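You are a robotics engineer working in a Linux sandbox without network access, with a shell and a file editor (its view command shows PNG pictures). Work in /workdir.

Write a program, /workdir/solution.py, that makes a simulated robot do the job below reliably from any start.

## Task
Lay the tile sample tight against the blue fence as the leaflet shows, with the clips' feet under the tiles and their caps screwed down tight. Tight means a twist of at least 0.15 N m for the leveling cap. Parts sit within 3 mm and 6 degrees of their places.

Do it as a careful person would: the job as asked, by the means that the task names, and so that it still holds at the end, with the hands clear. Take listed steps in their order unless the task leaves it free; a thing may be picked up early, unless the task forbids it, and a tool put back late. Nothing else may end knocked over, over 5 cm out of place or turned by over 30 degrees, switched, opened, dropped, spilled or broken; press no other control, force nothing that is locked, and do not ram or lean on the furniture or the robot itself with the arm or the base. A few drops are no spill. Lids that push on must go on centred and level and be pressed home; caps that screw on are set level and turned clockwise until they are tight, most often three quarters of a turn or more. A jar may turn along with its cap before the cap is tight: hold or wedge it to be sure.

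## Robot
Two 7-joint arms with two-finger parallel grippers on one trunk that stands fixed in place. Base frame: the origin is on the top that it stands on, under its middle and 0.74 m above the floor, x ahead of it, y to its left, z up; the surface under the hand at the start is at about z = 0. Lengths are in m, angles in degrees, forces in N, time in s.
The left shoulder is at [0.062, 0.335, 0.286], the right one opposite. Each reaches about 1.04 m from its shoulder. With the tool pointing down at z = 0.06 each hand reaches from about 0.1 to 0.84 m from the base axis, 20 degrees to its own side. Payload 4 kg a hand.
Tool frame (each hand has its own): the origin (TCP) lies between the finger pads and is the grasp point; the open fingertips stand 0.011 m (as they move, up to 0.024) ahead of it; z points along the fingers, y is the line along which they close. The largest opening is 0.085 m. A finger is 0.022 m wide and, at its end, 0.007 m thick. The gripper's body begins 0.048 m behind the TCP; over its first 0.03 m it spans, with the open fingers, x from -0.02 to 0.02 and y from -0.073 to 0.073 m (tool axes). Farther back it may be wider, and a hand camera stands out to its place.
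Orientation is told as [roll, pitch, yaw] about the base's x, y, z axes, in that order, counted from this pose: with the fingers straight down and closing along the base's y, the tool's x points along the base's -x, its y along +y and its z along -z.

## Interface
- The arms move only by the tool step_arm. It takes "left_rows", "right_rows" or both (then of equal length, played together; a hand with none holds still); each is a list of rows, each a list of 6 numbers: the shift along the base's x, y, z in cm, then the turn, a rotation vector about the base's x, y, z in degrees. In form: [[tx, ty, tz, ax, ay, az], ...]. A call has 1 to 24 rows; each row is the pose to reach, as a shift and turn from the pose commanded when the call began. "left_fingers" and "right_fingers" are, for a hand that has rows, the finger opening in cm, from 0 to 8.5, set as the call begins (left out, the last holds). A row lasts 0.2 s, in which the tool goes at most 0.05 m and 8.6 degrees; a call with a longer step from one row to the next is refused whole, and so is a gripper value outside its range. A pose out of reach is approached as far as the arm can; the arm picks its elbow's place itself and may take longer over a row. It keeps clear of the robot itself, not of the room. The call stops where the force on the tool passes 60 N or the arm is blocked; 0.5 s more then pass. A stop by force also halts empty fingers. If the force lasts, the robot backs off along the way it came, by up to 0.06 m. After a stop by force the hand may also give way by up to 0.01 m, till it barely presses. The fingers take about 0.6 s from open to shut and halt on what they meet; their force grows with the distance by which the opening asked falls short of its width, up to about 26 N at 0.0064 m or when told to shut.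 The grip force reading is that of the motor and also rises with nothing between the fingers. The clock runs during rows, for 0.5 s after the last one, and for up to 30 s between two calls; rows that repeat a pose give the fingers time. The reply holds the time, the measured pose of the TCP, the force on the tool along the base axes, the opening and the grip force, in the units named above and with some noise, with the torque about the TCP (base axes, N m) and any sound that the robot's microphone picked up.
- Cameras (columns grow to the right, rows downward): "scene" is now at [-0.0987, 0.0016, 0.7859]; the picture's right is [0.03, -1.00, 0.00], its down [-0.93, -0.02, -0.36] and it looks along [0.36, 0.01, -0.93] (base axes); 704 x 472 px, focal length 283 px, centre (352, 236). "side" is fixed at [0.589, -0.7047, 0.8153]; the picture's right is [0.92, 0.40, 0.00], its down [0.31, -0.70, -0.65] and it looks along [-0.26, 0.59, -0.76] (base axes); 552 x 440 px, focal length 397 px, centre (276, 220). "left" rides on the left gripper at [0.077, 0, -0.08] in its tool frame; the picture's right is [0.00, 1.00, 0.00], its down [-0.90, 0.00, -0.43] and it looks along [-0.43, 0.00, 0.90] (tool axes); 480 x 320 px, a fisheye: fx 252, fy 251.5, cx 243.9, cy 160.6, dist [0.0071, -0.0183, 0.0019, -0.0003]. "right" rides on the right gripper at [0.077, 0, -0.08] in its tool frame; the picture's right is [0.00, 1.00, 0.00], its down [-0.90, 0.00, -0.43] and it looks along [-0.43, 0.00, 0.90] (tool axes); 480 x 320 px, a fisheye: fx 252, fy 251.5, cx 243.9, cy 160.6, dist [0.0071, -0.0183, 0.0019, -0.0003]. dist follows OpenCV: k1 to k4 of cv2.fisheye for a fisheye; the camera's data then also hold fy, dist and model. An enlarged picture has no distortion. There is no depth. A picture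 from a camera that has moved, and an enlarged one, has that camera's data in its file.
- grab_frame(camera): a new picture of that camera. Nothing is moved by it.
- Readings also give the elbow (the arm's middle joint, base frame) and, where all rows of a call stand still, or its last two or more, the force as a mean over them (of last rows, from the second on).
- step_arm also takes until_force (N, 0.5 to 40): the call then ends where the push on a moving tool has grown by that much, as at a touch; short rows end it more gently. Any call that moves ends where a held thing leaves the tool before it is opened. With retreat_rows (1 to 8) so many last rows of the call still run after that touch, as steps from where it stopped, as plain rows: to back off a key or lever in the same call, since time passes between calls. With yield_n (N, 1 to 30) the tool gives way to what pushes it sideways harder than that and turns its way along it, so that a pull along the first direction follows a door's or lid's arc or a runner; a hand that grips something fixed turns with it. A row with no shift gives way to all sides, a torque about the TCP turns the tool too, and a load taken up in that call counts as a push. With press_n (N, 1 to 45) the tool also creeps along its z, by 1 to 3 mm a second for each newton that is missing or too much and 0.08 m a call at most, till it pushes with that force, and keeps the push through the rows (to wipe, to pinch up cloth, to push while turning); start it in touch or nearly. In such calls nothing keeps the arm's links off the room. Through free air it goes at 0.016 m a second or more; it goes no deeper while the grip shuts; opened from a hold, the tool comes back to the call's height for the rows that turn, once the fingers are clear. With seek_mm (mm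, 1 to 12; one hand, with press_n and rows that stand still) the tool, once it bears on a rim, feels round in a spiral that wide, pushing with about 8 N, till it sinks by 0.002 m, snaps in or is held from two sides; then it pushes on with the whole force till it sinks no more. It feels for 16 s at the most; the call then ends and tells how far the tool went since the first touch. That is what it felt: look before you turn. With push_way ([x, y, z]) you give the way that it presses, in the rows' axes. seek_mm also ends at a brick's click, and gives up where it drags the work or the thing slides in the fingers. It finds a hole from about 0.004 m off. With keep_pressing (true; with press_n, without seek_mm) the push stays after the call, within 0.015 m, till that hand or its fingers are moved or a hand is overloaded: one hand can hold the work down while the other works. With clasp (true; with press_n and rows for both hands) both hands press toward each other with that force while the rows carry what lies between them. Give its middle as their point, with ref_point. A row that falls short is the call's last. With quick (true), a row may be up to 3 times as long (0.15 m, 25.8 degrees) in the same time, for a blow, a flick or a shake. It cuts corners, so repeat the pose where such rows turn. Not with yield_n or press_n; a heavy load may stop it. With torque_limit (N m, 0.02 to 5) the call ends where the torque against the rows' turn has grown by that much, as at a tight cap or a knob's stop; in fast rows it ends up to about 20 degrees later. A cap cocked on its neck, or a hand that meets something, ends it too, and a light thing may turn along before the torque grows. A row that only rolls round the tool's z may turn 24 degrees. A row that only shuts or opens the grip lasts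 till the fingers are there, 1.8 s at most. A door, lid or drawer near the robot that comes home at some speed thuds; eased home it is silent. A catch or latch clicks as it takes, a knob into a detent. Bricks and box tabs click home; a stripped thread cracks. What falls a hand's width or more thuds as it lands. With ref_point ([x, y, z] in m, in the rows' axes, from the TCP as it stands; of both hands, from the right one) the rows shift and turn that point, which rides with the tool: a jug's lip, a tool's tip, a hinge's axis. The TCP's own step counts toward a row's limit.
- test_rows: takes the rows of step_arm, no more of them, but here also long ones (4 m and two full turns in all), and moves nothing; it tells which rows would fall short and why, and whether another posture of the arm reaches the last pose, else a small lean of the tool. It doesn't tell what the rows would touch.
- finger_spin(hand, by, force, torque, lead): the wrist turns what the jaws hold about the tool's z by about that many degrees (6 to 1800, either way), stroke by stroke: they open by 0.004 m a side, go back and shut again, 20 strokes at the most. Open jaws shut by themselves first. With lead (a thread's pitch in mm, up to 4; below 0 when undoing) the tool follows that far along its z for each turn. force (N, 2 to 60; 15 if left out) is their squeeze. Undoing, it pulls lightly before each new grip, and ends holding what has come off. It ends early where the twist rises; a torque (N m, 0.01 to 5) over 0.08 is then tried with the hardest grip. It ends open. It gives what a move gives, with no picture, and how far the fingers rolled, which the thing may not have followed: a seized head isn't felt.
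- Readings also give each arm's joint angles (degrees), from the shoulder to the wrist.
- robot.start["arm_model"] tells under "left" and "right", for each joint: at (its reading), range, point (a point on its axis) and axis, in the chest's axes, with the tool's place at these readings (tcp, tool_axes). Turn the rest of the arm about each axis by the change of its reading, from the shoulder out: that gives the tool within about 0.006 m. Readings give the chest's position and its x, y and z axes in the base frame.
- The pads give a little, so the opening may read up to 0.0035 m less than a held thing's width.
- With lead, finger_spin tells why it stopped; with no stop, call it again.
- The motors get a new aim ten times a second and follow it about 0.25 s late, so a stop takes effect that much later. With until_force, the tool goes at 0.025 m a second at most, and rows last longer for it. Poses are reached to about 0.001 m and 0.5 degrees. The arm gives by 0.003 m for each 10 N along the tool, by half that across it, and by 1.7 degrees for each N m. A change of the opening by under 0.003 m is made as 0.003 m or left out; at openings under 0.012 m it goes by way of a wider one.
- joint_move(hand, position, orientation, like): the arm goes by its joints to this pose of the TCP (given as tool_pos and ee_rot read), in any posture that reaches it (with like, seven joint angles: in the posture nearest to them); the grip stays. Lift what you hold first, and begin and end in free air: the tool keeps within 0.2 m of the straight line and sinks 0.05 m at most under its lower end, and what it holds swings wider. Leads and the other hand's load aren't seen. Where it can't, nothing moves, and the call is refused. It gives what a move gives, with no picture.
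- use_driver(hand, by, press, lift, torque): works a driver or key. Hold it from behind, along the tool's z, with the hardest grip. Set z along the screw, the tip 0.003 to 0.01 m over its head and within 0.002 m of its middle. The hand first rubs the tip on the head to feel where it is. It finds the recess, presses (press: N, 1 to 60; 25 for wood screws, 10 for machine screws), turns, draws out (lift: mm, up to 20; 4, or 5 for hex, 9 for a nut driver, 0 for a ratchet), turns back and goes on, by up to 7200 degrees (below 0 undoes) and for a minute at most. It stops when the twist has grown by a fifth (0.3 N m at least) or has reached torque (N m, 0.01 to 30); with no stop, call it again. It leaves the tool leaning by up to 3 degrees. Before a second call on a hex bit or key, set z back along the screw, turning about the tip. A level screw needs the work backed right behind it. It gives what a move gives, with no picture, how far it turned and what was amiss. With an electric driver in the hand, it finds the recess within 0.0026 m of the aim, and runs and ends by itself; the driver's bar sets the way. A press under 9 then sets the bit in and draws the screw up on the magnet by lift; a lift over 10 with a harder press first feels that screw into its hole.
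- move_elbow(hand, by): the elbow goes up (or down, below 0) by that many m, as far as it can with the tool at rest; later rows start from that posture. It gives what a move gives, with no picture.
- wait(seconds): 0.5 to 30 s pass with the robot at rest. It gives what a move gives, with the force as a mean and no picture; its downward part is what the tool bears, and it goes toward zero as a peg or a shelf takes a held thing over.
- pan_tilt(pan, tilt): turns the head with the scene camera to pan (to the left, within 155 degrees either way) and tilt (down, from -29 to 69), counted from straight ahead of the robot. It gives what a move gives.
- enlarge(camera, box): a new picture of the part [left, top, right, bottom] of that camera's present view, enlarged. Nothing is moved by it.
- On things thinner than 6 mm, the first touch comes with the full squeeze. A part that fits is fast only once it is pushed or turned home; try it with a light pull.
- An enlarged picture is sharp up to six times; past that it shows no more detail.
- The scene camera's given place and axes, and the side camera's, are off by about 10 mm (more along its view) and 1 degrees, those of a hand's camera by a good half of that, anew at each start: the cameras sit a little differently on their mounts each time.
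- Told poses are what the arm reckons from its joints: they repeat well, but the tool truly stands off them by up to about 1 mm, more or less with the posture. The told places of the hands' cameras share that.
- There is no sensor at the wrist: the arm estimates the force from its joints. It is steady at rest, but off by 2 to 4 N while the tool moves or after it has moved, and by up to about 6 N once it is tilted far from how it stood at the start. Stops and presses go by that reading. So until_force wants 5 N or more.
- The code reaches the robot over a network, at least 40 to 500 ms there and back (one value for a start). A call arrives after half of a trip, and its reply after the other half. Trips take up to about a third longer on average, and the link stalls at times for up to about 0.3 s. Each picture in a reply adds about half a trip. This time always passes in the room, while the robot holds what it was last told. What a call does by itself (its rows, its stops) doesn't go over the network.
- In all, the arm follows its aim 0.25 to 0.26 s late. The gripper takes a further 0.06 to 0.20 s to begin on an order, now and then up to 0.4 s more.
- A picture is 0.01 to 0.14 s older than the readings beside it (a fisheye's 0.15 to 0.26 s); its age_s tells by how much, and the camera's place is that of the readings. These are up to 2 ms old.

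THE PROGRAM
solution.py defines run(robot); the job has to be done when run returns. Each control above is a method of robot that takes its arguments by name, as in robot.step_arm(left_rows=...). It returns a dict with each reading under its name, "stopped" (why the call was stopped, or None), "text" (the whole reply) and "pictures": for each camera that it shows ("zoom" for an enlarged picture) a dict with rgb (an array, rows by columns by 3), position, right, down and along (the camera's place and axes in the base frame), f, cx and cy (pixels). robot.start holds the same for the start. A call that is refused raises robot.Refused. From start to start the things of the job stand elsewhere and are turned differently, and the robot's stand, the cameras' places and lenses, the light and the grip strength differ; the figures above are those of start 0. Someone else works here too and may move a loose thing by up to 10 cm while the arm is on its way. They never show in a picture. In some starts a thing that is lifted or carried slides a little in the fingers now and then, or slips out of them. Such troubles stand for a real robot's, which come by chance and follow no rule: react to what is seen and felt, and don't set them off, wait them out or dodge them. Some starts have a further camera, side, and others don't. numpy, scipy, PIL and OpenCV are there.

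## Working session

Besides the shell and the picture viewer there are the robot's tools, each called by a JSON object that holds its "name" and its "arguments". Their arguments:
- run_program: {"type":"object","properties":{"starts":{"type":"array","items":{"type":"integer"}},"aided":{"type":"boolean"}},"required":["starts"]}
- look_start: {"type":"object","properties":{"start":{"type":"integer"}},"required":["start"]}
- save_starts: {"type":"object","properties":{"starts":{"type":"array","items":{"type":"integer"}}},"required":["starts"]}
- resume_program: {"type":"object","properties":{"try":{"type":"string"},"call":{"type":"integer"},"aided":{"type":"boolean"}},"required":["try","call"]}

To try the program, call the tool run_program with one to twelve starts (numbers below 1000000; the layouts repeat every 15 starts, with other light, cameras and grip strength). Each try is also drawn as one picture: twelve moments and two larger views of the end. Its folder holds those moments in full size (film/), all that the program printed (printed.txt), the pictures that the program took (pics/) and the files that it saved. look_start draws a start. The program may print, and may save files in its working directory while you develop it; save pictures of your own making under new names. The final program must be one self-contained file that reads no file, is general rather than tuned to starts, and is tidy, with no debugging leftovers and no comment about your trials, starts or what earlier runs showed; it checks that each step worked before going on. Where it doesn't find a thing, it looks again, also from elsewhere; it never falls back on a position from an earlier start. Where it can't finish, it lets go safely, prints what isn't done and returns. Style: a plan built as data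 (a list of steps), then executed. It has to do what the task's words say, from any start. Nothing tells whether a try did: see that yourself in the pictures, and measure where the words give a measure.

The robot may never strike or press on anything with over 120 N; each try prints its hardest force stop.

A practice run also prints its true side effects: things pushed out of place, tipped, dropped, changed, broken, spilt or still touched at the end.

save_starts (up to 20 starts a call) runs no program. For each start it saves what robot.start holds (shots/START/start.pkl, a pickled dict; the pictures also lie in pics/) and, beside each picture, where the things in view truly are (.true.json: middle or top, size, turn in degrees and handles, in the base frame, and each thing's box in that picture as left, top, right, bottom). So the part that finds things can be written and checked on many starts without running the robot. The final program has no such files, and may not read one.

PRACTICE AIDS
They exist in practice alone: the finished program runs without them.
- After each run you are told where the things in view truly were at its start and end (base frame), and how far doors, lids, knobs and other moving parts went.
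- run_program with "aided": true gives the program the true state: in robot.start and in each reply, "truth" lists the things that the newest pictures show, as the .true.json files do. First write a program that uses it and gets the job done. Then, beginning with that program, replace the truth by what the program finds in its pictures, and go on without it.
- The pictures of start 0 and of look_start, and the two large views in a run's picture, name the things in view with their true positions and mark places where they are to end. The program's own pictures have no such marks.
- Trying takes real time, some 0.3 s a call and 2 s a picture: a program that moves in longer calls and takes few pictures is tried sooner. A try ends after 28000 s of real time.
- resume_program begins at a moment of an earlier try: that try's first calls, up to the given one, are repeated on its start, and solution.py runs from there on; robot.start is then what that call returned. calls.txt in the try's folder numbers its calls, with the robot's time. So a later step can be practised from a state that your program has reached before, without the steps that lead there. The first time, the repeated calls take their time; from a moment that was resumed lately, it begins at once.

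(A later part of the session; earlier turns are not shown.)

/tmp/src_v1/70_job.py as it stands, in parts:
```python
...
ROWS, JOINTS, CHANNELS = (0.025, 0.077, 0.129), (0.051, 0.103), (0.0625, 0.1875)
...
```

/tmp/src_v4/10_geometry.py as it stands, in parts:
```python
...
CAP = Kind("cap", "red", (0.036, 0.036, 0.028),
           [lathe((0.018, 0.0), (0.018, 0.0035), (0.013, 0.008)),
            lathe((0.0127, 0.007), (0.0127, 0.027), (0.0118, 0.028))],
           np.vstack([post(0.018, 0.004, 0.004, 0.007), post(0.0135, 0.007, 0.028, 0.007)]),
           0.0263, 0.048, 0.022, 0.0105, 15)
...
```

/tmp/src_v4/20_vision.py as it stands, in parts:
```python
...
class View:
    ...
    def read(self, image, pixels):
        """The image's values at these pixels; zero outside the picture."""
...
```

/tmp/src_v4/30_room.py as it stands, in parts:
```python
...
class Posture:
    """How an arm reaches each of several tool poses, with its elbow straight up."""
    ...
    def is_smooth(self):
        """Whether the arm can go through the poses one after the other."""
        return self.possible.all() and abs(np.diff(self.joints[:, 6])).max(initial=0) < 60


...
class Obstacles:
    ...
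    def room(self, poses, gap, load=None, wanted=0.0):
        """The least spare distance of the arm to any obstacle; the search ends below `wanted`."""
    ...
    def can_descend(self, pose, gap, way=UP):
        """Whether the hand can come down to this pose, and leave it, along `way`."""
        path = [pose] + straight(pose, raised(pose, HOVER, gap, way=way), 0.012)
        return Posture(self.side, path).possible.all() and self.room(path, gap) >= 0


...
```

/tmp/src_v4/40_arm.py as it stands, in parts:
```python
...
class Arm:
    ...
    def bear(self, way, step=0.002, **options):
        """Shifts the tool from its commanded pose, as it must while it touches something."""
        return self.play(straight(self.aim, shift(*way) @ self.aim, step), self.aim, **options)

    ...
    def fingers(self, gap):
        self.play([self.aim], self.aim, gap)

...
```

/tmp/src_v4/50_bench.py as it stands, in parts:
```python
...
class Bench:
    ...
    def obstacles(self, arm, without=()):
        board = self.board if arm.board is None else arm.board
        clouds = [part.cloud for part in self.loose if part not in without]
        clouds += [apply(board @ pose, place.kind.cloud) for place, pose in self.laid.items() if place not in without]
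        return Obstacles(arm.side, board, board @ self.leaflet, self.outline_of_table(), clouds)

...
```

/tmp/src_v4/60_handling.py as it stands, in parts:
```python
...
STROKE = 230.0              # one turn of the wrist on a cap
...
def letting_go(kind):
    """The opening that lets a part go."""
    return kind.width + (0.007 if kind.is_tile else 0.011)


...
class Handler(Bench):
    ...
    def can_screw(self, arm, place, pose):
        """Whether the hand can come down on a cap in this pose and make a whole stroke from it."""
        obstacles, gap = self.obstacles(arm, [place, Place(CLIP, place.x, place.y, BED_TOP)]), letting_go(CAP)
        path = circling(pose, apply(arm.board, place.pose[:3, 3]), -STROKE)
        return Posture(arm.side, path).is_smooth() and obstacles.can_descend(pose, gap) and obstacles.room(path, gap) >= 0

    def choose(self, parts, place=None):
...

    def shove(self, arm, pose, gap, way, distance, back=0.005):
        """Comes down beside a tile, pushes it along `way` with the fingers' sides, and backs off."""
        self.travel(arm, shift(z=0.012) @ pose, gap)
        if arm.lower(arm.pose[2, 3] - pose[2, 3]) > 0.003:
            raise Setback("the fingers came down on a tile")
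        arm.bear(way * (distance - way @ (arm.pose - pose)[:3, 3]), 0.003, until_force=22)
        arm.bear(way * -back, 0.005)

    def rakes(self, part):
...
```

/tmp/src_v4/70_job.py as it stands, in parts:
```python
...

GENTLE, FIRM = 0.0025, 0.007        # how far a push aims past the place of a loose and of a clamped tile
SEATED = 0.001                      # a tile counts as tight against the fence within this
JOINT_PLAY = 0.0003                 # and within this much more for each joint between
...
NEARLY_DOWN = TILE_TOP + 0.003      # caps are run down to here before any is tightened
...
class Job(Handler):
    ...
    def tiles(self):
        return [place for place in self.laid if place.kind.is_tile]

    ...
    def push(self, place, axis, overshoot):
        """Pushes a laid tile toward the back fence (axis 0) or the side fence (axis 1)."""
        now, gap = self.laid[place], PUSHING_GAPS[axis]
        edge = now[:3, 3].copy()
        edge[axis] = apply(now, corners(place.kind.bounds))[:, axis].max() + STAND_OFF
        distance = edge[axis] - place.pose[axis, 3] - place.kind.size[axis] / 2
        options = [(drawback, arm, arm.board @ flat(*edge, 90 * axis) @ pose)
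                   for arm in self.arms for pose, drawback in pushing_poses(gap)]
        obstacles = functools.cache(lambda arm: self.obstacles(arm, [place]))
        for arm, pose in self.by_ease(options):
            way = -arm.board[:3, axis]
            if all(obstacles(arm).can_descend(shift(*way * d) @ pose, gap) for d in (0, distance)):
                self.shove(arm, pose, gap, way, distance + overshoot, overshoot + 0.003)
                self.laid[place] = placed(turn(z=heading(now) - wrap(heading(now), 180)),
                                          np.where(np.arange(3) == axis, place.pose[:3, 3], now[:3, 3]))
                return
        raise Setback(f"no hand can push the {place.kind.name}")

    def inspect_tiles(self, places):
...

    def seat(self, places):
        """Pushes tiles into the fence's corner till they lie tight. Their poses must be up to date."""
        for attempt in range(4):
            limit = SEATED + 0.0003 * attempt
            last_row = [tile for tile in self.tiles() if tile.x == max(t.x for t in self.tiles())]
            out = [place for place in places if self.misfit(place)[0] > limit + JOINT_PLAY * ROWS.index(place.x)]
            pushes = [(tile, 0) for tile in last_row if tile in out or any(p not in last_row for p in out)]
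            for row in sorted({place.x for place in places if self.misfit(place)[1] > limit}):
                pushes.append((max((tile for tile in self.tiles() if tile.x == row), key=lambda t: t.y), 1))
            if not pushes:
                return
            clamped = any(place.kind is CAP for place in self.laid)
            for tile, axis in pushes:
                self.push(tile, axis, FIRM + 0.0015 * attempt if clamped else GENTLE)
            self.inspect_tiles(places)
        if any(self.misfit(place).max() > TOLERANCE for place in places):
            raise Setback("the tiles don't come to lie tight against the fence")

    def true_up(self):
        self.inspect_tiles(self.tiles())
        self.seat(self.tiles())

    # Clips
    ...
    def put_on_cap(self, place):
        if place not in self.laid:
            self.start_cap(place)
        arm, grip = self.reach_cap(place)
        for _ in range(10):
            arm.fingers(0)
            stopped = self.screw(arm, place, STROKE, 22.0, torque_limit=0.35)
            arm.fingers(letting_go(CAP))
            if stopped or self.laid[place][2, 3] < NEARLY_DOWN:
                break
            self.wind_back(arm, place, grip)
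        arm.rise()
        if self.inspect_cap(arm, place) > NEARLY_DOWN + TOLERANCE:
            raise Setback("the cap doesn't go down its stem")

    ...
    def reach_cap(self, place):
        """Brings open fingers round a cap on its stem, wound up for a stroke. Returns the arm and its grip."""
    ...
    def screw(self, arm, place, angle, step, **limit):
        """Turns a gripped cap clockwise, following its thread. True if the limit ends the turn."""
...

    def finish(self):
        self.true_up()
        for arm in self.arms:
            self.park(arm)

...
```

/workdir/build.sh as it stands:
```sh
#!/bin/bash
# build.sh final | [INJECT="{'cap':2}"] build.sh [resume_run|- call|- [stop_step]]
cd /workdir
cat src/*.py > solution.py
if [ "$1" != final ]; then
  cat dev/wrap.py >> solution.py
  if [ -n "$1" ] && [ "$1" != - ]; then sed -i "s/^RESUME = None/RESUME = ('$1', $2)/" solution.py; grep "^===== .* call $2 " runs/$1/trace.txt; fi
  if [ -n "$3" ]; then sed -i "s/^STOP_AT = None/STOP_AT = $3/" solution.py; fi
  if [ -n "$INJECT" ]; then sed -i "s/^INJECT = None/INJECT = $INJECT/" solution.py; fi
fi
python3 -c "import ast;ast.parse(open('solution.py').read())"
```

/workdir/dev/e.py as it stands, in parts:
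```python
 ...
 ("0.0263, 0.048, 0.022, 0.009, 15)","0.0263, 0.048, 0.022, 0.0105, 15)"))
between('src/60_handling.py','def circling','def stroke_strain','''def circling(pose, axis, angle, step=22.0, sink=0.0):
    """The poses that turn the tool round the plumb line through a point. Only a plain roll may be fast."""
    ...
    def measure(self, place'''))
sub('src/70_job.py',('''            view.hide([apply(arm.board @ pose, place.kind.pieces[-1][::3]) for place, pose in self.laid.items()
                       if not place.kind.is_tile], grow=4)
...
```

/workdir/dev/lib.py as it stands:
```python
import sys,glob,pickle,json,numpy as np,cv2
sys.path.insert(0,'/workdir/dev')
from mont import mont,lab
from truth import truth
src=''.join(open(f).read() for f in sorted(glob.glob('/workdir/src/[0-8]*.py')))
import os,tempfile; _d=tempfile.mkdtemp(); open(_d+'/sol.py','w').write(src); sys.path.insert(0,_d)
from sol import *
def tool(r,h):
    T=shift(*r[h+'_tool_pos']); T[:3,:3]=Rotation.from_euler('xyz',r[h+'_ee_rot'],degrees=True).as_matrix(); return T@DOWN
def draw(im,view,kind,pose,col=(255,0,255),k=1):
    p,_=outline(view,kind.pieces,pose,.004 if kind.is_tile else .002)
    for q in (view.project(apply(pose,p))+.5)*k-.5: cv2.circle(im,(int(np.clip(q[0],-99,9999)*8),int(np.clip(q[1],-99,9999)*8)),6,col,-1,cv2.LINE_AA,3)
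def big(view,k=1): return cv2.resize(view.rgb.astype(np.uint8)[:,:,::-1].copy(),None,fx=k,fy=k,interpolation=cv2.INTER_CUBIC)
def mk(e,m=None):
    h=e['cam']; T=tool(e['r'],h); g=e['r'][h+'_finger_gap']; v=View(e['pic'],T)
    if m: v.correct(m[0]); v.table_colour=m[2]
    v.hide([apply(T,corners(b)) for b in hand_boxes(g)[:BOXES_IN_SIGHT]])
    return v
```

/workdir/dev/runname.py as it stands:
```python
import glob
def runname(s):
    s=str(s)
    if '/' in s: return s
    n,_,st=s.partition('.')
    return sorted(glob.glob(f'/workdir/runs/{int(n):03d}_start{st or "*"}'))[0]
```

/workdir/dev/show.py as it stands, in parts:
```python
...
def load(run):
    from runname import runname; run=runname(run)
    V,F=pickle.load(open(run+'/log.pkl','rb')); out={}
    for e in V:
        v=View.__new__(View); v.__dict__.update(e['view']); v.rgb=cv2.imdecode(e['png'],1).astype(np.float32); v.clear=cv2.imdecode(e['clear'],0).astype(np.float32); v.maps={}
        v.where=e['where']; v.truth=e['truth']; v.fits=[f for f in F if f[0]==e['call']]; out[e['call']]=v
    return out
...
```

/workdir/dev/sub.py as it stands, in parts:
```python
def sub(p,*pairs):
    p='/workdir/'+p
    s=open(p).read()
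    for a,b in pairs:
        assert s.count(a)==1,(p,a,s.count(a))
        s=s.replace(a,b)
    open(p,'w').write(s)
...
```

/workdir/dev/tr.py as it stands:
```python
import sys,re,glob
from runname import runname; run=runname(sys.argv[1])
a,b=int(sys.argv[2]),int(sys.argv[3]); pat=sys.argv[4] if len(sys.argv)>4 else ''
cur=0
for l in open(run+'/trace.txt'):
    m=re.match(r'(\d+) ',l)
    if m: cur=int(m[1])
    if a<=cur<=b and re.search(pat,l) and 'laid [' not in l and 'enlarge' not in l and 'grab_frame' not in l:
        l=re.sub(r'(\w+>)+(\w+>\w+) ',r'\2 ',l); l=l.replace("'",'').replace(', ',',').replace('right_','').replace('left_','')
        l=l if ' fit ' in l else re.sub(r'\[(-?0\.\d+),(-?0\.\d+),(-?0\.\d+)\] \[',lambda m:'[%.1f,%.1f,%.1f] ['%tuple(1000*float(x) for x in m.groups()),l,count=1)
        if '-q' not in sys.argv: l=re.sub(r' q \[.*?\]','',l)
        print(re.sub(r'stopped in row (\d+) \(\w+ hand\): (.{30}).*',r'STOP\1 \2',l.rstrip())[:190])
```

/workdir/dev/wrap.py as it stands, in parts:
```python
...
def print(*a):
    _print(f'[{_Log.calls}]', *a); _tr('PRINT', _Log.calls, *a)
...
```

```bash
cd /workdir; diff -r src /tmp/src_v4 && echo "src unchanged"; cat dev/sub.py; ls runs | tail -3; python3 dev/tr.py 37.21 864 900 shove
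```

```text
src unchanged
def sub(p,*pairs):
    p='/workdir/'+p
    s=open(p).read()
    for a,b in pairs:
        assert s.count(a)==1,(p,a,s.count(a))
        s=s.replace(a,b)
    open(p,'w').write(s)
def between(p,a,b,new):
    p='/workdir/'+p
    s=open(p).read(); assert s.count(a)==1,(a,s.count(a)); i=s.index(a); j=s.index(b,i) if b else len(s)
    open(p,'w').write(s[:i]+new+s[j:])
035_start26
036_start21
037_start21
870 1408s L travel>follow 8 {fingers: 7.0} [372.1,281.5,46.1] [0.0,0.0,135.3] F [1.3,0.6,-0.7] Tz -0.04 g 0.07
871 1410s L lower>bear 3 {until_force: 6.0} [372.4,281.1,34.7] [0.0,0.0,135.3] F [1.3,-1.1,0.0] Tz -0.12 g 0.0696
872 1413s L shove>bear 13 {until_force: 40} [377.6,275.2,34.6] [0.2,-1.8,135.6] F [-18.5,25.7,9.5] Tz -0.21 g 0.0704
873 1414s L shove>bear 5  [376.7,276.8,35.2] [-0.2,-0.1,135.0] F [-0.1,-0.3,0.1] Tz -0.31 g 0.07
875 1418s L travel>follow 13 {fingers: 7.0} [284.4,192.9,48.4] [0.0,-12.2,134.9] F [-1.1,-0.6,0.2] Tz -0.21 g 0.07
876 1419s L lower>bear 3 {until_force: 6.0} [284.7,192.6,36.4] [0.0,-12.2,135.0] F [-0.3,0.6,0.0] Tz -0.15 g 0.0696
877 1422s L shove>bear 14 {until_force: 40} [290.6,185.1,36.8] [0.3,-14.3,135.1] F [-16.6,19.4,6.8] Tz -0.14 g 0.07
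878 1424s L shove>bear 4  [290.7,187.4,36.3] [0.0,-12.1,134.9] F [3.2,-1.6,-0.5] Tz -0.26 g 0.0696
883 1431s L travel>follow 17 {fingers: 2.0} [258.1,105.4,54.0] [0.2,0.1,45.2] F [1.0,-2.3,-0.4] Tz -0.05 g 0.0196
884 1432s L lower>bear 3 {until_force: 6.0} [258.1,105.1,42.5] [0.2,0.1,45.2] F [0.0,-1.6,-0.1] Tz -0.23 g 0.0196
885 1435s L shove>bear 10 {until_force: 40} [263.0,111.5,42.8] [0.2,1.3,44.3] F [-18.2,-17.8,0.2] Tz -0.29 g 0.0196
886 1436s L shove>bear 4  [261.1,108.8,42.7] [-0.1,0.0,45.2] F [1.7,-0.3,-0.1] Tz -0.08 g 0.0196
892 1446s L travel>follow 17 {fingers: 2.0} [333.3,31.9,54.2] [0.2,-0.1,45.3] F [-1.0,0.3,-1.2] Tz -0.3 g 0.02
893 1447s L lower>bear 3 {until_force: 6.0} [333.5,31.9,42.1] [0.2,-0.1,45.3] F [-0.1,0.0,-0.9] Tz -0.32 g 0.02
894 1450s L shove>bear 9 {until_force: 40} [337.2,37.1,42.3] [-0.1,0.9,44.7] F [-14.5,-14.9,0.0] Tz -0.04 g 0.02
895 1451s L shove>bear 4  [335.3,34.8,42.3] [-0.2,-0.2,45.1] F [1.5,-0.8,0.3] Tz -0.23 g 0.02
```

```bash
cd /workdir; python3 dev/tr.py 35.21 340 382
```

```text
340 524s L glide>follow 3  [459.3,194.9,105.5] [-0.1,0.1,-89.8] F [-1.1,0.4,0.0] Tz 0.03 g 0.026
341 526s L glide>follow 2  [459.3,194.8,96.1] [-0.2,0.1,-89.8] F [-0.7,0.8,-0.8] Tz 0.08 g 0.026
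342 528s L lower>bear 7 {until_force: 6.0} [458.9,194.6,68.7] [-0.2,0.1,-89.8] F [0.1,0.3,2.8] Tz -0.06 g 0.026
343 531s L start_cap>screw 11  [458.5,194.6,67.3] [0.1,-0.1,39.6] F [-3.0,-0.4,1.1] Tz -0.33 g 0.026
344 532s L start_cap>fingers 1 {fingers: 3.73} [458.9,194.0,66.0] [0.0,-0.1,40.1] F [-0.4,-2.2,-1.6] Tz -0.35 g 0.038
345 534s L glide>follow 3  [458.5,194.4,94.5] [0.0,-0.1,40.2] F [0.1,-0.2,-0.9] Tz -0.28 g 0.038
346 536s L route>mend_posture 0 {hand: left,by: 0.2} [458.5,194.2,94.6] [0.0,-0.1,40.1] F [-0.4,0.5,-0.9] Tz -0.3 g 0.038
348 542s L travel>follow 24 {fingers: 3.73} [459.7,194.8,94.3] [-0.1,0.0,-155.2] F [0.2,0.7,-0.9] Tz -0.29 g 0.038
349 545s L travel>follow 12 {fingers: 3.73} [459.2,194.5,94.7] [-0.1,-0.2,-80.2] F [0.8,0.2,-1.7] Tz -0.15 g 0.038
    fit cap agree 0.97 sight 1.00 moved [0.1,0.1,-0.5] [0.0,0.0,-0.0] err [0.1,-0.4,0.1] yaw -43.9 tilt 0.0/0
351 546s L glide>follow 2  [459.3,194.7,89.5] [0.1,0.3,-79.7] F [1.7,1.7,-0.8] Tz -0.3 g 0.038
352 548s L lower>bear 6 {until_force: 6.0} [458.9,194.8,66.9] [0.0,0.3,-79.7] F [-0.4,-0.6,-1.0] Tz -0.28 g 0.038
353 549s L put_on_cap>fingers 1 {fingers: 0} [459.5,194.3,67.0] [0.1,0.2,-79.7] F [0.7,-0.7,-1.8] Tz -0.37 g 0.0268
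354 550s L put_on_cap>screw 11 {torque_limit: 0.35} [459.0,194.1,67.0] [0.0,0.2,-100.1] F [-1.8,-0.1,1.1] Tz -0.24 g 0.0268 STOP2 the torque grew by the amount 
355 552s L put_on_cap>fingers 1 {fingers: 3.73} [459.1,194.1,67.0] [0.0,0.2,-100.1] F [-1.4,0.1,0.6] Tz -0.22 g 0.0376
356 553s L glide>follow 3  [459.5,194.1,94.5] [0.0,0.2,-100.1] F [0.1,-0.2,1.1] Tz -0.28 g 0.0376
    fit cap agree 0.95 sight 1.00 moved [0.0,-0.1,-0.4] [0.0,0.0,-0.0] err [0.1,-0.5,-0.4] yaw -23.9 tilt 0.0/0
PRINT 357 Setback in "put on cap 1 and run it down": the cap doesnt go down its stem.
===== recover call 357 t 553 real 584
358 554s L let_go>fingers 1 {fingers: 4.76} [459.5,194.2,94.2] [0.0,0.2,-100.1] F [0.1,-0.3,1.1] Tz -0.28 g 0.0476
===== step 10 put on cap 1 and run it down call 358 t 554 real 584
360 556s L travel>follow 4 {fingers: 3.73} [458.7,194.6,94.8] [0.1,0.2,-80.1] F [0.2,-0.1,0.5] Tz -0.14 g 0.0376
    fit cap agree 0.95 sight 1.00 moved [0.0,0.2,0.5] [0.0,0.0,-0.0] err [0.1,-0.3,0.1] yaw -23.9 tilt 0.0/0
362 557s L glide>follow 2  [459.3,194.7,89.8] [0.1,0.2,-80.1] F [1.5,-1.1,-0.1] Tz -0.05 g 0.0376
363 559s L lower>bear 6 {until_force: 6.0} [459.2,194.9,67.0] [0.0,0.2,-80.1] F [-0.5,1.3,0.3] Tz -0.14 g 0.0376
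364 560s L put_on_cap>fingers 1 {fingers: 0} [459.1,194.9,66.8] [0.0,0.2,-80.1] F [-0.5,1.2,0.3] Tz -0.14 g 0.0268
365 564s L put_on_cap>screw 11 {torque_limit: 0.35} [459.9,195.4,65.2] [0.1,0.3,49.9] F [-1.7,0.7,-0.1] Tz -0.27 g 0.0268
366 565s L put_on_cap>fingers 1 {fingers: 3.73} [459.5,195.0,65.2] [-0.1,0.0,50.1] F [-0.8,-1.3,0.0] Tz -0.01 g 0.0376
367 569s L wind_back>follow 13  [459.1,194.5,65.8] [0.1,0.2,-79.8] F [0.1,0.4,-0.7] Tz -0.26 g 0.0376
368 570s L put_on_cap>fingers 1 {fingers: 0} [459.1,194.6,65.7] [0.1,0.2,-79.9] F [0.1,0.2,-0.7] Tz -0.25 g 0.0268
369 575s L put_on_cap>screw 11 {torque_limit: 0.35} [458.8,194.6,63.8] [0.1,-0.1,50.2] F [1.5,-0.4,2.2] Tz -0.12 g 0.0268
370 576s L put_on_cap>fingers 1 {fingers: 3.73} [458.7,194.5,63.5] [0.1,-0.2,50.1] F [2.4,-0.9,-0.6] Tz -0.11 g 0.0376
371 580s L wind_back>follow 13  [459.2,193.9,63.7] [0.0,0.1,-79.6] F [0.6,0.3,0.8] Tz -0.21 g 0.0376
372 581s L put_on_cap>fingers 1 {fingers: 0} [459.1,194.0,63.6] [0.0,0.1,-79.7] F [0.7,0.2,0.8] Tz -0.21 g 0.0256
373 585s L put_on_cap>screw 11 {torque_limit: 0.35} [459.1,195.1,62.3] [0.0,-0.2,49.9] F [-2.6,1.3,-1.1] Tz -0.15 g 0.0256
374 586s L put_on_cap>fingers 1 {fingers: 3.73} [459.0,194.0,62.0] [0.0,-0.2,50.0] F [-1.3,0.2,-1.6] Tz -0.14 g 0.0376
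375 590s L wind_back>follow 13  [458.8,195.0,62.8] [0.1,0.1,-79.8] F [1.6,0.2,0.8] Tz -0.05 g 0.0376
376 591s L put_on_cap>fingers 1 {fingers: 0} [458.8,194.8,62.9] [0.1,0.1,-79.7] F [1.5,-0.3,0.7] Tz -0.06 g 0.0268
377 595s L put_on_cap>screw 11 {torque_limit: 0.35} [459.0,194.9,61.3] [0.0,0.1,50.1] F [0.1,-1.4,2.4] Tz -0.14 g 0.0268
378 596s L put_on_cap>fingers 1 {fingers: 3.73} [458.9,195.1,59.9] [0.0,0.1,49.9] F [0.7,-1.1,-0.7] Tz -0.1 g 0.0376
379 597s L glide>follow 3  [458.8,195.1,95.0] [0.0,0.1,50.0] F [0.3,-0.6,0.4] Tz -0.12 g 0.0376
    fit cap agree 0.97 sight 1.00 moved [0.3,0.3,-0.3] [0.0,0.0,-0.0] err [0.4,-0.0,-0.3] yaw -5.9 tilt 0.0/0
===== step 11 put on cap 2 and run it down call 380 t 597 real 643
381 600s L route>mend_posture 0 {hand: left,by: 0.2} [458.9,194.9,95.0] [0.0,0.1,49.9] F [0.4,-0.9,0.2] Tz -0.1 g 0.0376
```

```bash
cd /workdir; cat > /tmp/e1.py <<'EOF'
import sys; sys.path.insert(0,'/workdir/dev')
from sub import sub, between
sub('src/60_handling.py',
('''    def shove(self, arm, pose, gap, way, distance, back=0.005):
''','''    def shove(self, arm, pose, gap, way, distance, overshoot=0.0, force=22):
'''),
('''        arm.bear(way * (distance - way @ (arm.pose - pose)[:3, 3]), 0.003, until_force=22)
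        arm.bear(way * -back, 0.005)
''','''        arm.bear(way * (distance + overshoot - way @ (arm.pose - pose)[:3, 3]), 0.003, until_force=force)
        arm.bear(way * (min(0.0, distance - way @ (arm.aim - pose)[:3, 3]) - 0.004), 0.005)
'''),
('''        return Posture(arm.side, path).is_smooth() and obstacles.can_descend(pose, gap) and obstacles.room(path, gap) >= 0
''','''        return (Posture(arm.side, path).is_smooth() and obstacles.can_descend(pose, gap)
                and obstacles.room(path, gap) >= 0)
'''))
sub('src/70_job.py',
('GENTLE, FIRM = 0.0025, 0.007 ','GENTLE, FIRM = 0.0025, 0.013 '),
('''self.shove(arm, pose, gap, way, distance + overshoot, overshoot + 0.003)''',
 '''self.shove(arm, pose, gap, way, distance, overshoot, force=22 if overshoot < FIRM else 38)'''),
('''    def seat(self, places):
''','''    def seat(self, places, play=JOINT_PLAY):
'''),
('limit + JOINT_PLAY * ROWS.index(place.x)]','limit + play * ROWS.index(place.x)]'),
('FIRM + 0.0015 * attempt if clamped','FIRM + 0.003 * attempt if clamped'),
('''    def true_up(self):
        self.inspect_tiles(self.tiles())
        self.seat(self.tiles())
''','''    def true_up(self, play=JOINT_PLAY):
        self.inspect_tiles(self.tiles())
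        self.seat(self.tiles(), play)
'''),
('''        arm, grip = self.reach_cap(place)
        for _ in range(10):
            arm.fingers(0)
            stopped = self.screw(arm, place, STROKE, 22.0, torque_limit=0.35)
            arm.fingers(letting_go(CAP))
            if stopped or self.laid[place][2, 3] < NEARLY_DOWN:
''','''        arm, grip = self.reach_cap(place)
        stops = 0       # the torque reading wanders, so a stop has to repeat
        for _ in range(10):
            arm.fingers(0)
            stops = stops + 1 if self.screw(arm, place, STROKE, 22.0, torque_limit=0.35) else 0
            arm.fingers(letting_go(CAP))
            if stops > 1 or self.laid[place][2, 3] < NEARLY_DOWN:
'''),
('''    def finish(self):
        self.true_up()
''','''    def finish(self):
        """Closes the joints, which open a little as the clips turn with their caps."""
        self.true_up(play=0.0)
'''))
EOF
python3 /tmp/e1.py
python3 - <<'EOF'
import glob,re
fs=sorted(glob.glob('/workdir/src/*.py'))
for i,f in enumerate(fs):
    s=open(f).read().strip('\n')+'\n'
    open(f,'w').write(s if i==0 else '\n\n'+s)
EOF
./build.sh 035_start20 908; awk 'length>120' src/*.py
```

```text
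===== step 18 check the sample and clear the hands call 908 t 1613 real 2332
```

{"name": "resume_program", "arguments": {"try": "035_start20", "call": 908, "aided": true}}

```text
start 20: the program ran to its end; ended at 1642 s after 18 calls; force stops 0; side effects: none; picture: runs/038_start20/film.png
truly, at the start (base frame, m): short green floor tile middle [0.205, 0.286, 0.005], turned -173.0 degrees; short green floor tile middle [0.125, 0.446, 0.005], turned 4.0 degrees; short green floor tile middle [0.326, 0.28, 0.005], turned -98.0 degrees; short green floor tile middle [0.273, 0.465, 0.005], turned -104.0 degrees; long cream floor tile middle [0.482, 0.453, 0.005], turned 124.0 degrees; leveling clip middle [0.123, -0.045, 0.023], turned 91.0 degrees; leveling clip middle [0.191, -0.203, 0.023], turned 94.0 degrees; leveling clip middle [0.162, -0.325, 0.023], turned -128.0 degrees; leveling clip middle [0.327, -0.315, 0.023], turned 177.0 degrees; leveling cap middle [0.271, -0.182, 0.014], turned 66.0 degrees; leveling cap middle [0.347, -0.175, 0.014], turned -32.0 degrees; leveling cap middle [0.465, -0.246, 0.014], turned -63.0 degrees; leveling cap middle [0.397, -0.38, 0.014], turned 18.0 degrees; tile leaflet middle [0.572, 0.092, 0.133], turned -77.0 degrees
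truly, at the end (base frame, m): short green floor tile middle [0.257, 0.113, 0.02], turned 90.0 degrees; short green floor tile middle [0.258, -0.014, 0.02], turned -90.0 degrees; short green floor tile middle [0.363, -0.013, 0.02], turned 90.0 degrees; short green floor tile middle [0.363, 0.112, 0.02], turned 90.0 degrees; long cream floor tile middle [0.31, 0.05, 0.02], turned 90.0 degrees; leveling clip middle [0.337, 0.112, 0.036], turned 88.0 degrees; leveling clip middle [0.337, -0.012, 0.036], turned -91.0 degrees; leveling clip middle [0.284, -0.012, 0.036], turned -92.0 degrees; leveling clip middle [0.284, 0.113, 0.036], turned -93.0 degrees; leveling cap middle [0.284, -0.012, 0.039], turned -101.0 degrees; leveling cap middle [0.337, 0.112, 0.039], turned 22.0 degrees; leveling cap middle [0.284, 0.113, 0.039], turned 159.0 degrees; leveling cap middle [0.337, -0.012, 0.039], turned -131.0 degrees
[926] The sample is laid and its caps are tight.
calls 926 sim 1642.3 real 38
```

```bash
cd /workdir; python3 dev/tr.py 38.20 908 930; grep "   laid" runs/038_start20/trace.txt | cut -c1-420; python3 - <<'EOF'
import json,glob
for s in (5,20):
    for f in glob.glob(f'/workdir/shots/{s}/pics/*scene*.true.json'): print(open(f).read()[:1500])
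EOF
```

```text
910 1616s R travel>follow 7 {fingers: 7.0} [280.2,49.8,150.6] [-0.3,0.0,-179.9] F [0.4,-1.3,0.4] Tz 0.04 g 0.0699
    fit green tile agree 1.00 sight 0.86 moved [0.2,0.1,0.0] [0.0,0.0,-0.0] err [-0.3,-0.1,0.5] yaw -0.1 tilt 0.0/0
    fit green tile agree 1.00 sight 0.86 moved [-0.0,-0.1,0.0] [0.0,0.0,-0.0] err [-0.4,0.6,0.5] yaw -0.0 tilt 0.0/0
    fit cream tile agree 0.99 sight 0.68 moved [0.0,0.1,0.0] [0.0,0.0,-0.0] err [0.3,0.1,0.5] yaw -0.1 tilt 0.0/0
    fit green tile agree 1.00 sight 0.87 moved [-0.1,0.3,0.0] [0.0,0.0,-0.1] err [-0.2,-0.7,0.5] yaw -0.0 tilt 0.0/0
    fit green tile agree 1.00 sight 0.86 moved [-1.0,0.8,0.0] [0.0,0.0,-1.1] err [0.6,1.1,0.5] yaw -0.1 tilt 0.0/0
913 1620s R travel>follow 8 {fingers: 7.0} [214.5,111.8,46.1] [0.0,-0.1,-179.9] F [0.4,-0.3,-0.9] Tz 0.04 g 0.0699
914 1621s R lower>bear 3 {until_force: 6.0} [214.9,112.3,34.3] [0.0,-0.1,-179.9] F [0.2,-0.8,0.6] Tz 0.11 g 0.0699
915 1623s R shove>bear 7 {until_force: 38} [220.8,112.1,35.1] [0.1,-1.2,-179.6] F [-19.7,-2.1,2.9] Tz -0.17 g 0.0699
916 1625s R shove>bear 4  [217.7,112.2,34.5] [0.0,-0.1,-179.9] F [0.3,-0.9,0.6] Tz 0.02 g 0.0699
918 1628s R travel>follow 13 {fingers: 7.0} [213.3,-12.7,47.0] [0.0,-0.1,-179.9] F [-0.3,-0.9,0.5] Tz 0.08 g 0.0699
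919 1630s R lower>bear 4 {until_force: 6.0} [213.5,-12.5,34.1] [0.0,-0.2,-179.9] F [0.2,-0.3,-0.3] Tz 0.11 g 0.0699
920 1632s R shove>bear 8 {until_force: 38} [221.9,-13.6,34.3] [0.2,-1.2,-179.2] F [-24.2,-0.6,4.8] Tz -0.02 g 0.0699
921 1634s R shove>bear 4  [218.6,-12.0,34.4] [0.0,-0.1,-179.8] F [0.3,-1.6,-0.1] Tz -0.07 g 0.0699
923 1636s R travel>follow 8 {fingers: 7.0} [280.6,49.9,150.5] [0.0,-0.2,-179.9] F [-0.4,-0.3,-0.1] Tz -0.08 g 0.0699
    fit green tile agree 1.00 sight 0.86 moved [-0.1,0.2,0.0] [0.0,0.0,0.2] err [-0.4,0.1,0.5] yaw 0.1 tilt 0.0/0
    fit green tile agree 1.00 sight 0.86 moved [0.0,0.3,0.0] [0.0,0.0,0.2] err [-0.3,0.9,0.5] yaw 0.1 tilt 0.0/0
    fit cream tile agree 1.00 sight 0.67 moved [0.1,0.2,0.0] [0.0,0.0,0.1] err [0.4,0.2,0.5] yaw 0.0 tilt 0.0/0
    fit green tile agree 1.00 sight 0.86 moved [-1.1,0.2,0.0] [0.0,0.0,0.1] err [0.2,-0.5,0.5] yaw 0.2 tilt 0.0/0
    fit green tile agree 1.00 sight 0.86 moved [-0.8,-0.4,0.0] [0.0,0.0,0.1] err [-0.3,1.7,0.5] yaw 0.2 tilt 0.0/0
926 1642s R park>follow 21  [396.7,-613.1,340.5] [0.1,0.1,49.8] F [-0.3,-0.9,0.0] Tz 0.08 g 0.0699
PRINT 926 The sample is laid and its caps are tight.
   laid [('gr', [-0.3, 0.6, 0.0], -0.0), ('gr', [-0.2, -0.2, 0.0], 0.0), ('cl', [-0.9, -0.2, 0.0], -0.4), ('cl', [-0.3, -0.3, 0.0], 0.5), ('cr', [-0.0, -0.1, 0.0], -0.1), ('cl', [0.7, -0.3, 0.0], -0.4), ('cl', [0.9, -0.2, 0.0], -0.3), ('gr', [1.1, 0.0, 0.0], 0.1), ('gr', [0.8, -0.1, 0.0], 0.1), ('ca', [-0.2, 0.4, -1.0], 0.0), ('ca', [2.6, 0.3, -0.4], 0.0), ('ca', [2.2, 0.3, -1.0], 0.0), ('ca', [2.1, 0.4, -1.6], 0.0)]
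{"time_s": 0.0, "things": [{"name": "short green floor tile", "centre": [0.205, 0.286, 0.005], "size": [0.125, 0.05, 0.01], "yaw": -173.0, "tilt": 0, "foot_top_z": [0.0, 0.01], "box": [259, 244, 282, 285]}, {"name": "short green floor tile", "centre": [0.125, 0.446, 0.005], "size": [0.125, 0.05, 0.01], "yaw": 4.0, "tilt": 0, "foot_top_z": [0.0, 0.01]}, {"name": "short green floor tile", "centre": [0.326, 0.28, 0.005], "size": [0.125, 0.05, 0.01], "yaw": -98.0, "tilt": 0, "foot_top_z": [0.0, 0.01], "box": [261, 216, 304, 240]}, {"name": "short green floor tile", "centre": [0.273, 0.465, 0.005], "size": [0.125, 0.05, 0.01], "yaw": -104.0, "tilt": 0, "foot_top_z": [0.0, 0.01], "box": [198, 222, 241, 250]}, {"name": "long cream floor tile", "centre": [0.482, 0.453, 0.005], "size": [0.25, 0.05, 0.01], "yaw": 124.0, "tilt": 0, "foot_top_z": [0.0, 0.01], "box": [205, 164, 282, 202]}, {"name": "leveling clip", "centre": [0.123, -0.045, 0.023], "size": [0.022, 0.036, 0.046], "yaw": 91.0, "tilt": 0, "foot_top_z": [0.0, 0.046], "box": [376, 300, 385, 314]}, {"name": "leveling clip", "centre": [0.191, -0.203, 0.023], "size": [0.022, 0.036, 0.046], "yaw": 94.0, "tilt": 0, "foot_top_z": [0.0, 0.046], "box": [435, 284, 445, 297]}, {"name": "leveling clip", "centre": [0.162, -0.325, 0.023], "size": [0.022, 0.036, 0.046], "yaw": -128.0, "tilt": 0, "foot_top_z": [0.0, 0.046], "box": [477, 299, 492, 314]}, {"name": "leveling clip", "centre": [0.327, -0.315, 0.023], "size": [0.022, 0.036, 0.046]
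```

View /workdir/runs/038_start20/film.png

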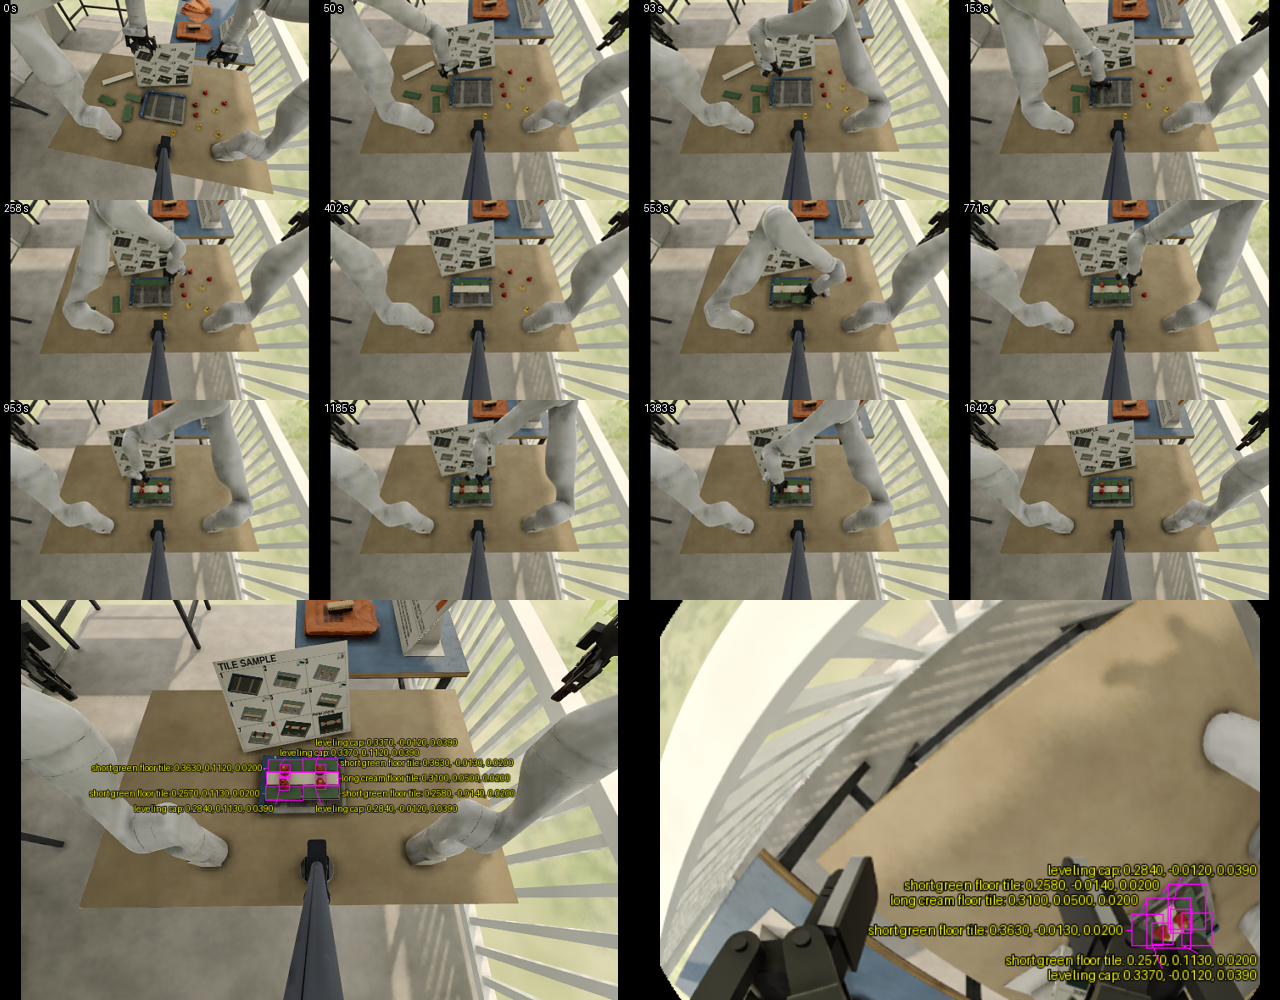

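```bash
cd /workdir; ls shots; python3 - <<'EOF'
import json,glob,cv2,numpy as np,pickle,sys,collections
sys.path.insert(0,'dev')
from lib import *
out=[]
for s in range(15):
    best=None
    for d in (s,s+15,s+30):
        for f in glob.glob(f'/workdir/shots/{d}/pics/*.true.json'):
            T=json.load(open(f))['things']
            for t in T:
                if t['name']=='tile leaflet' and 'box' in t and ('scene' in f or 'side' in f):
                    b=t['box']; a=(b[2]-b[0])*(b[3]-b[1])*(2 if 'scene' in f else 1)
                    if best is None or a>best[0]: best=(a,f,b,collections.Counter(x['name'] for x in T))
    if best is None: continue
    im=cv2.imread(best[1].replace('.true.json','.png')); b=best[2]
    c=cv2.resize(im[max(0,b[1]):b[3],max(0,b[0]):b[2]],(320,270),interpolation=cv2.INTER_CUBIC); cv2.putText(c,str(s),(4,20),0,.7,(0,0,255),2); out.append(c)
    print(s,dict(best[3]))
while len(out)%5: out.append(out[0]*0)
cv2.imwrite('v/a.png',np.vstack([np.hstack(out[i:i+5]) for i in range(0,len(out),5)]))
EOF
```

```text
0
1
10
11
12
13
14
2
3
4
5
6
7
8
9
0 {'short green floor tile': 4, 'long cream floor tile': 1, 'leveling clip': 4, 'leveling cap': 4, 'tile leaflet': 1}
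1 {'short green floor tile': 4, 'long cream floor tile': 1, 'leveling clip': 4, 'leveling cap': 4, 'tile leaflet': 1}
2 {'short green floor tile': 4, 'long cream floor tile': 1, 'leveling clip': 4, 'leveling cap': 4, 'tile leaflet': 1}
3 {'short green floor tile': 4, 'long cream floor tile': 1, 'leveling clip': 4, 'leveling cap': 4, 'tile leaflet': 1}
4 {'short green floor tile': 4, 'long cream floor tile': 1, 'leveling clip': 4, 'leveling cap': 4, 'tile leaflet': 1}
5 {'short green floor tile': 4, 'long cream floor tile': 1, 'leveling clip': 4, 'leveling cap': 4, 'tile leaflet': 1}
6 {'short green floor tile': 4, 'long cream floor tile': 1, 'leveling clip': 4, 'leveling cap': 4, 'tile leaflet': 1}
7 {'short green floor tile': 4, 'long cream floor tile': 1, 'leveling clip': 4, 'leveling cap': 4, 'tile leaflet': 1}
8 {'short green floor tile': 4, 'long cream floor tile': 1, 'leveling clip': 4, 'leveling cap': 4, 'tile leaflet': 1}
9 {'short green floor tile': 4, 'long cream floor tile': 1, 'leveling clip': 4, 'leveling cap': 4, 'tile leaflet': 1}
10 {'short green floor tile': 4, 'long cream floor tile': 1, 'leveling clip': 4, 'leveling cap': 4, 'tile leaflet': 1}
11 {'short green floor tile': 4, 'long cream floor tile': 1, 'leveling clip': 4, 'leveling cap': 4, 'tile leaflet': 1}
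12 {'short green floor tile': 4, 'long cream floor tile': 1, 'leveling clip': 4, 'leveling cap': 4, 'tile leaflet': 1}
13 {'short green floor tile': 4, 'long cream floor tile': 1, 'leveling clip': 4, 'leveling cap': 4, 'tile leaflet': 1}
14 {'short green floor tile': 4, 'long cream floor tile': 1, 'leveling clip': 4, 'leveling cap': 4, 'tile leaflet': 1}
```

View /workdir/v/a.png

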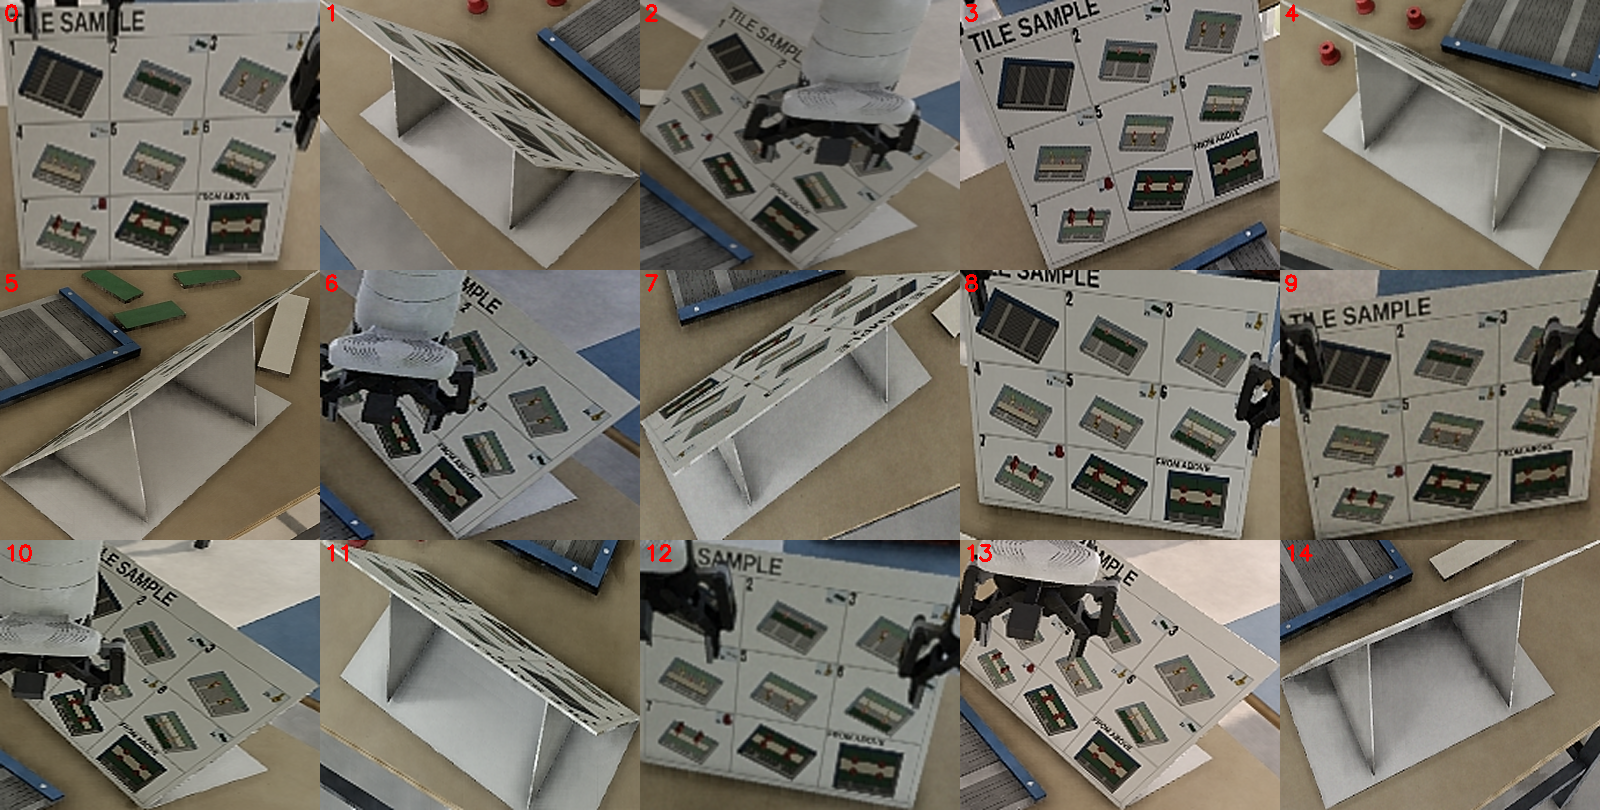

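```bash
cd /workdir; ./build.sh
```

```text
(no output)
```

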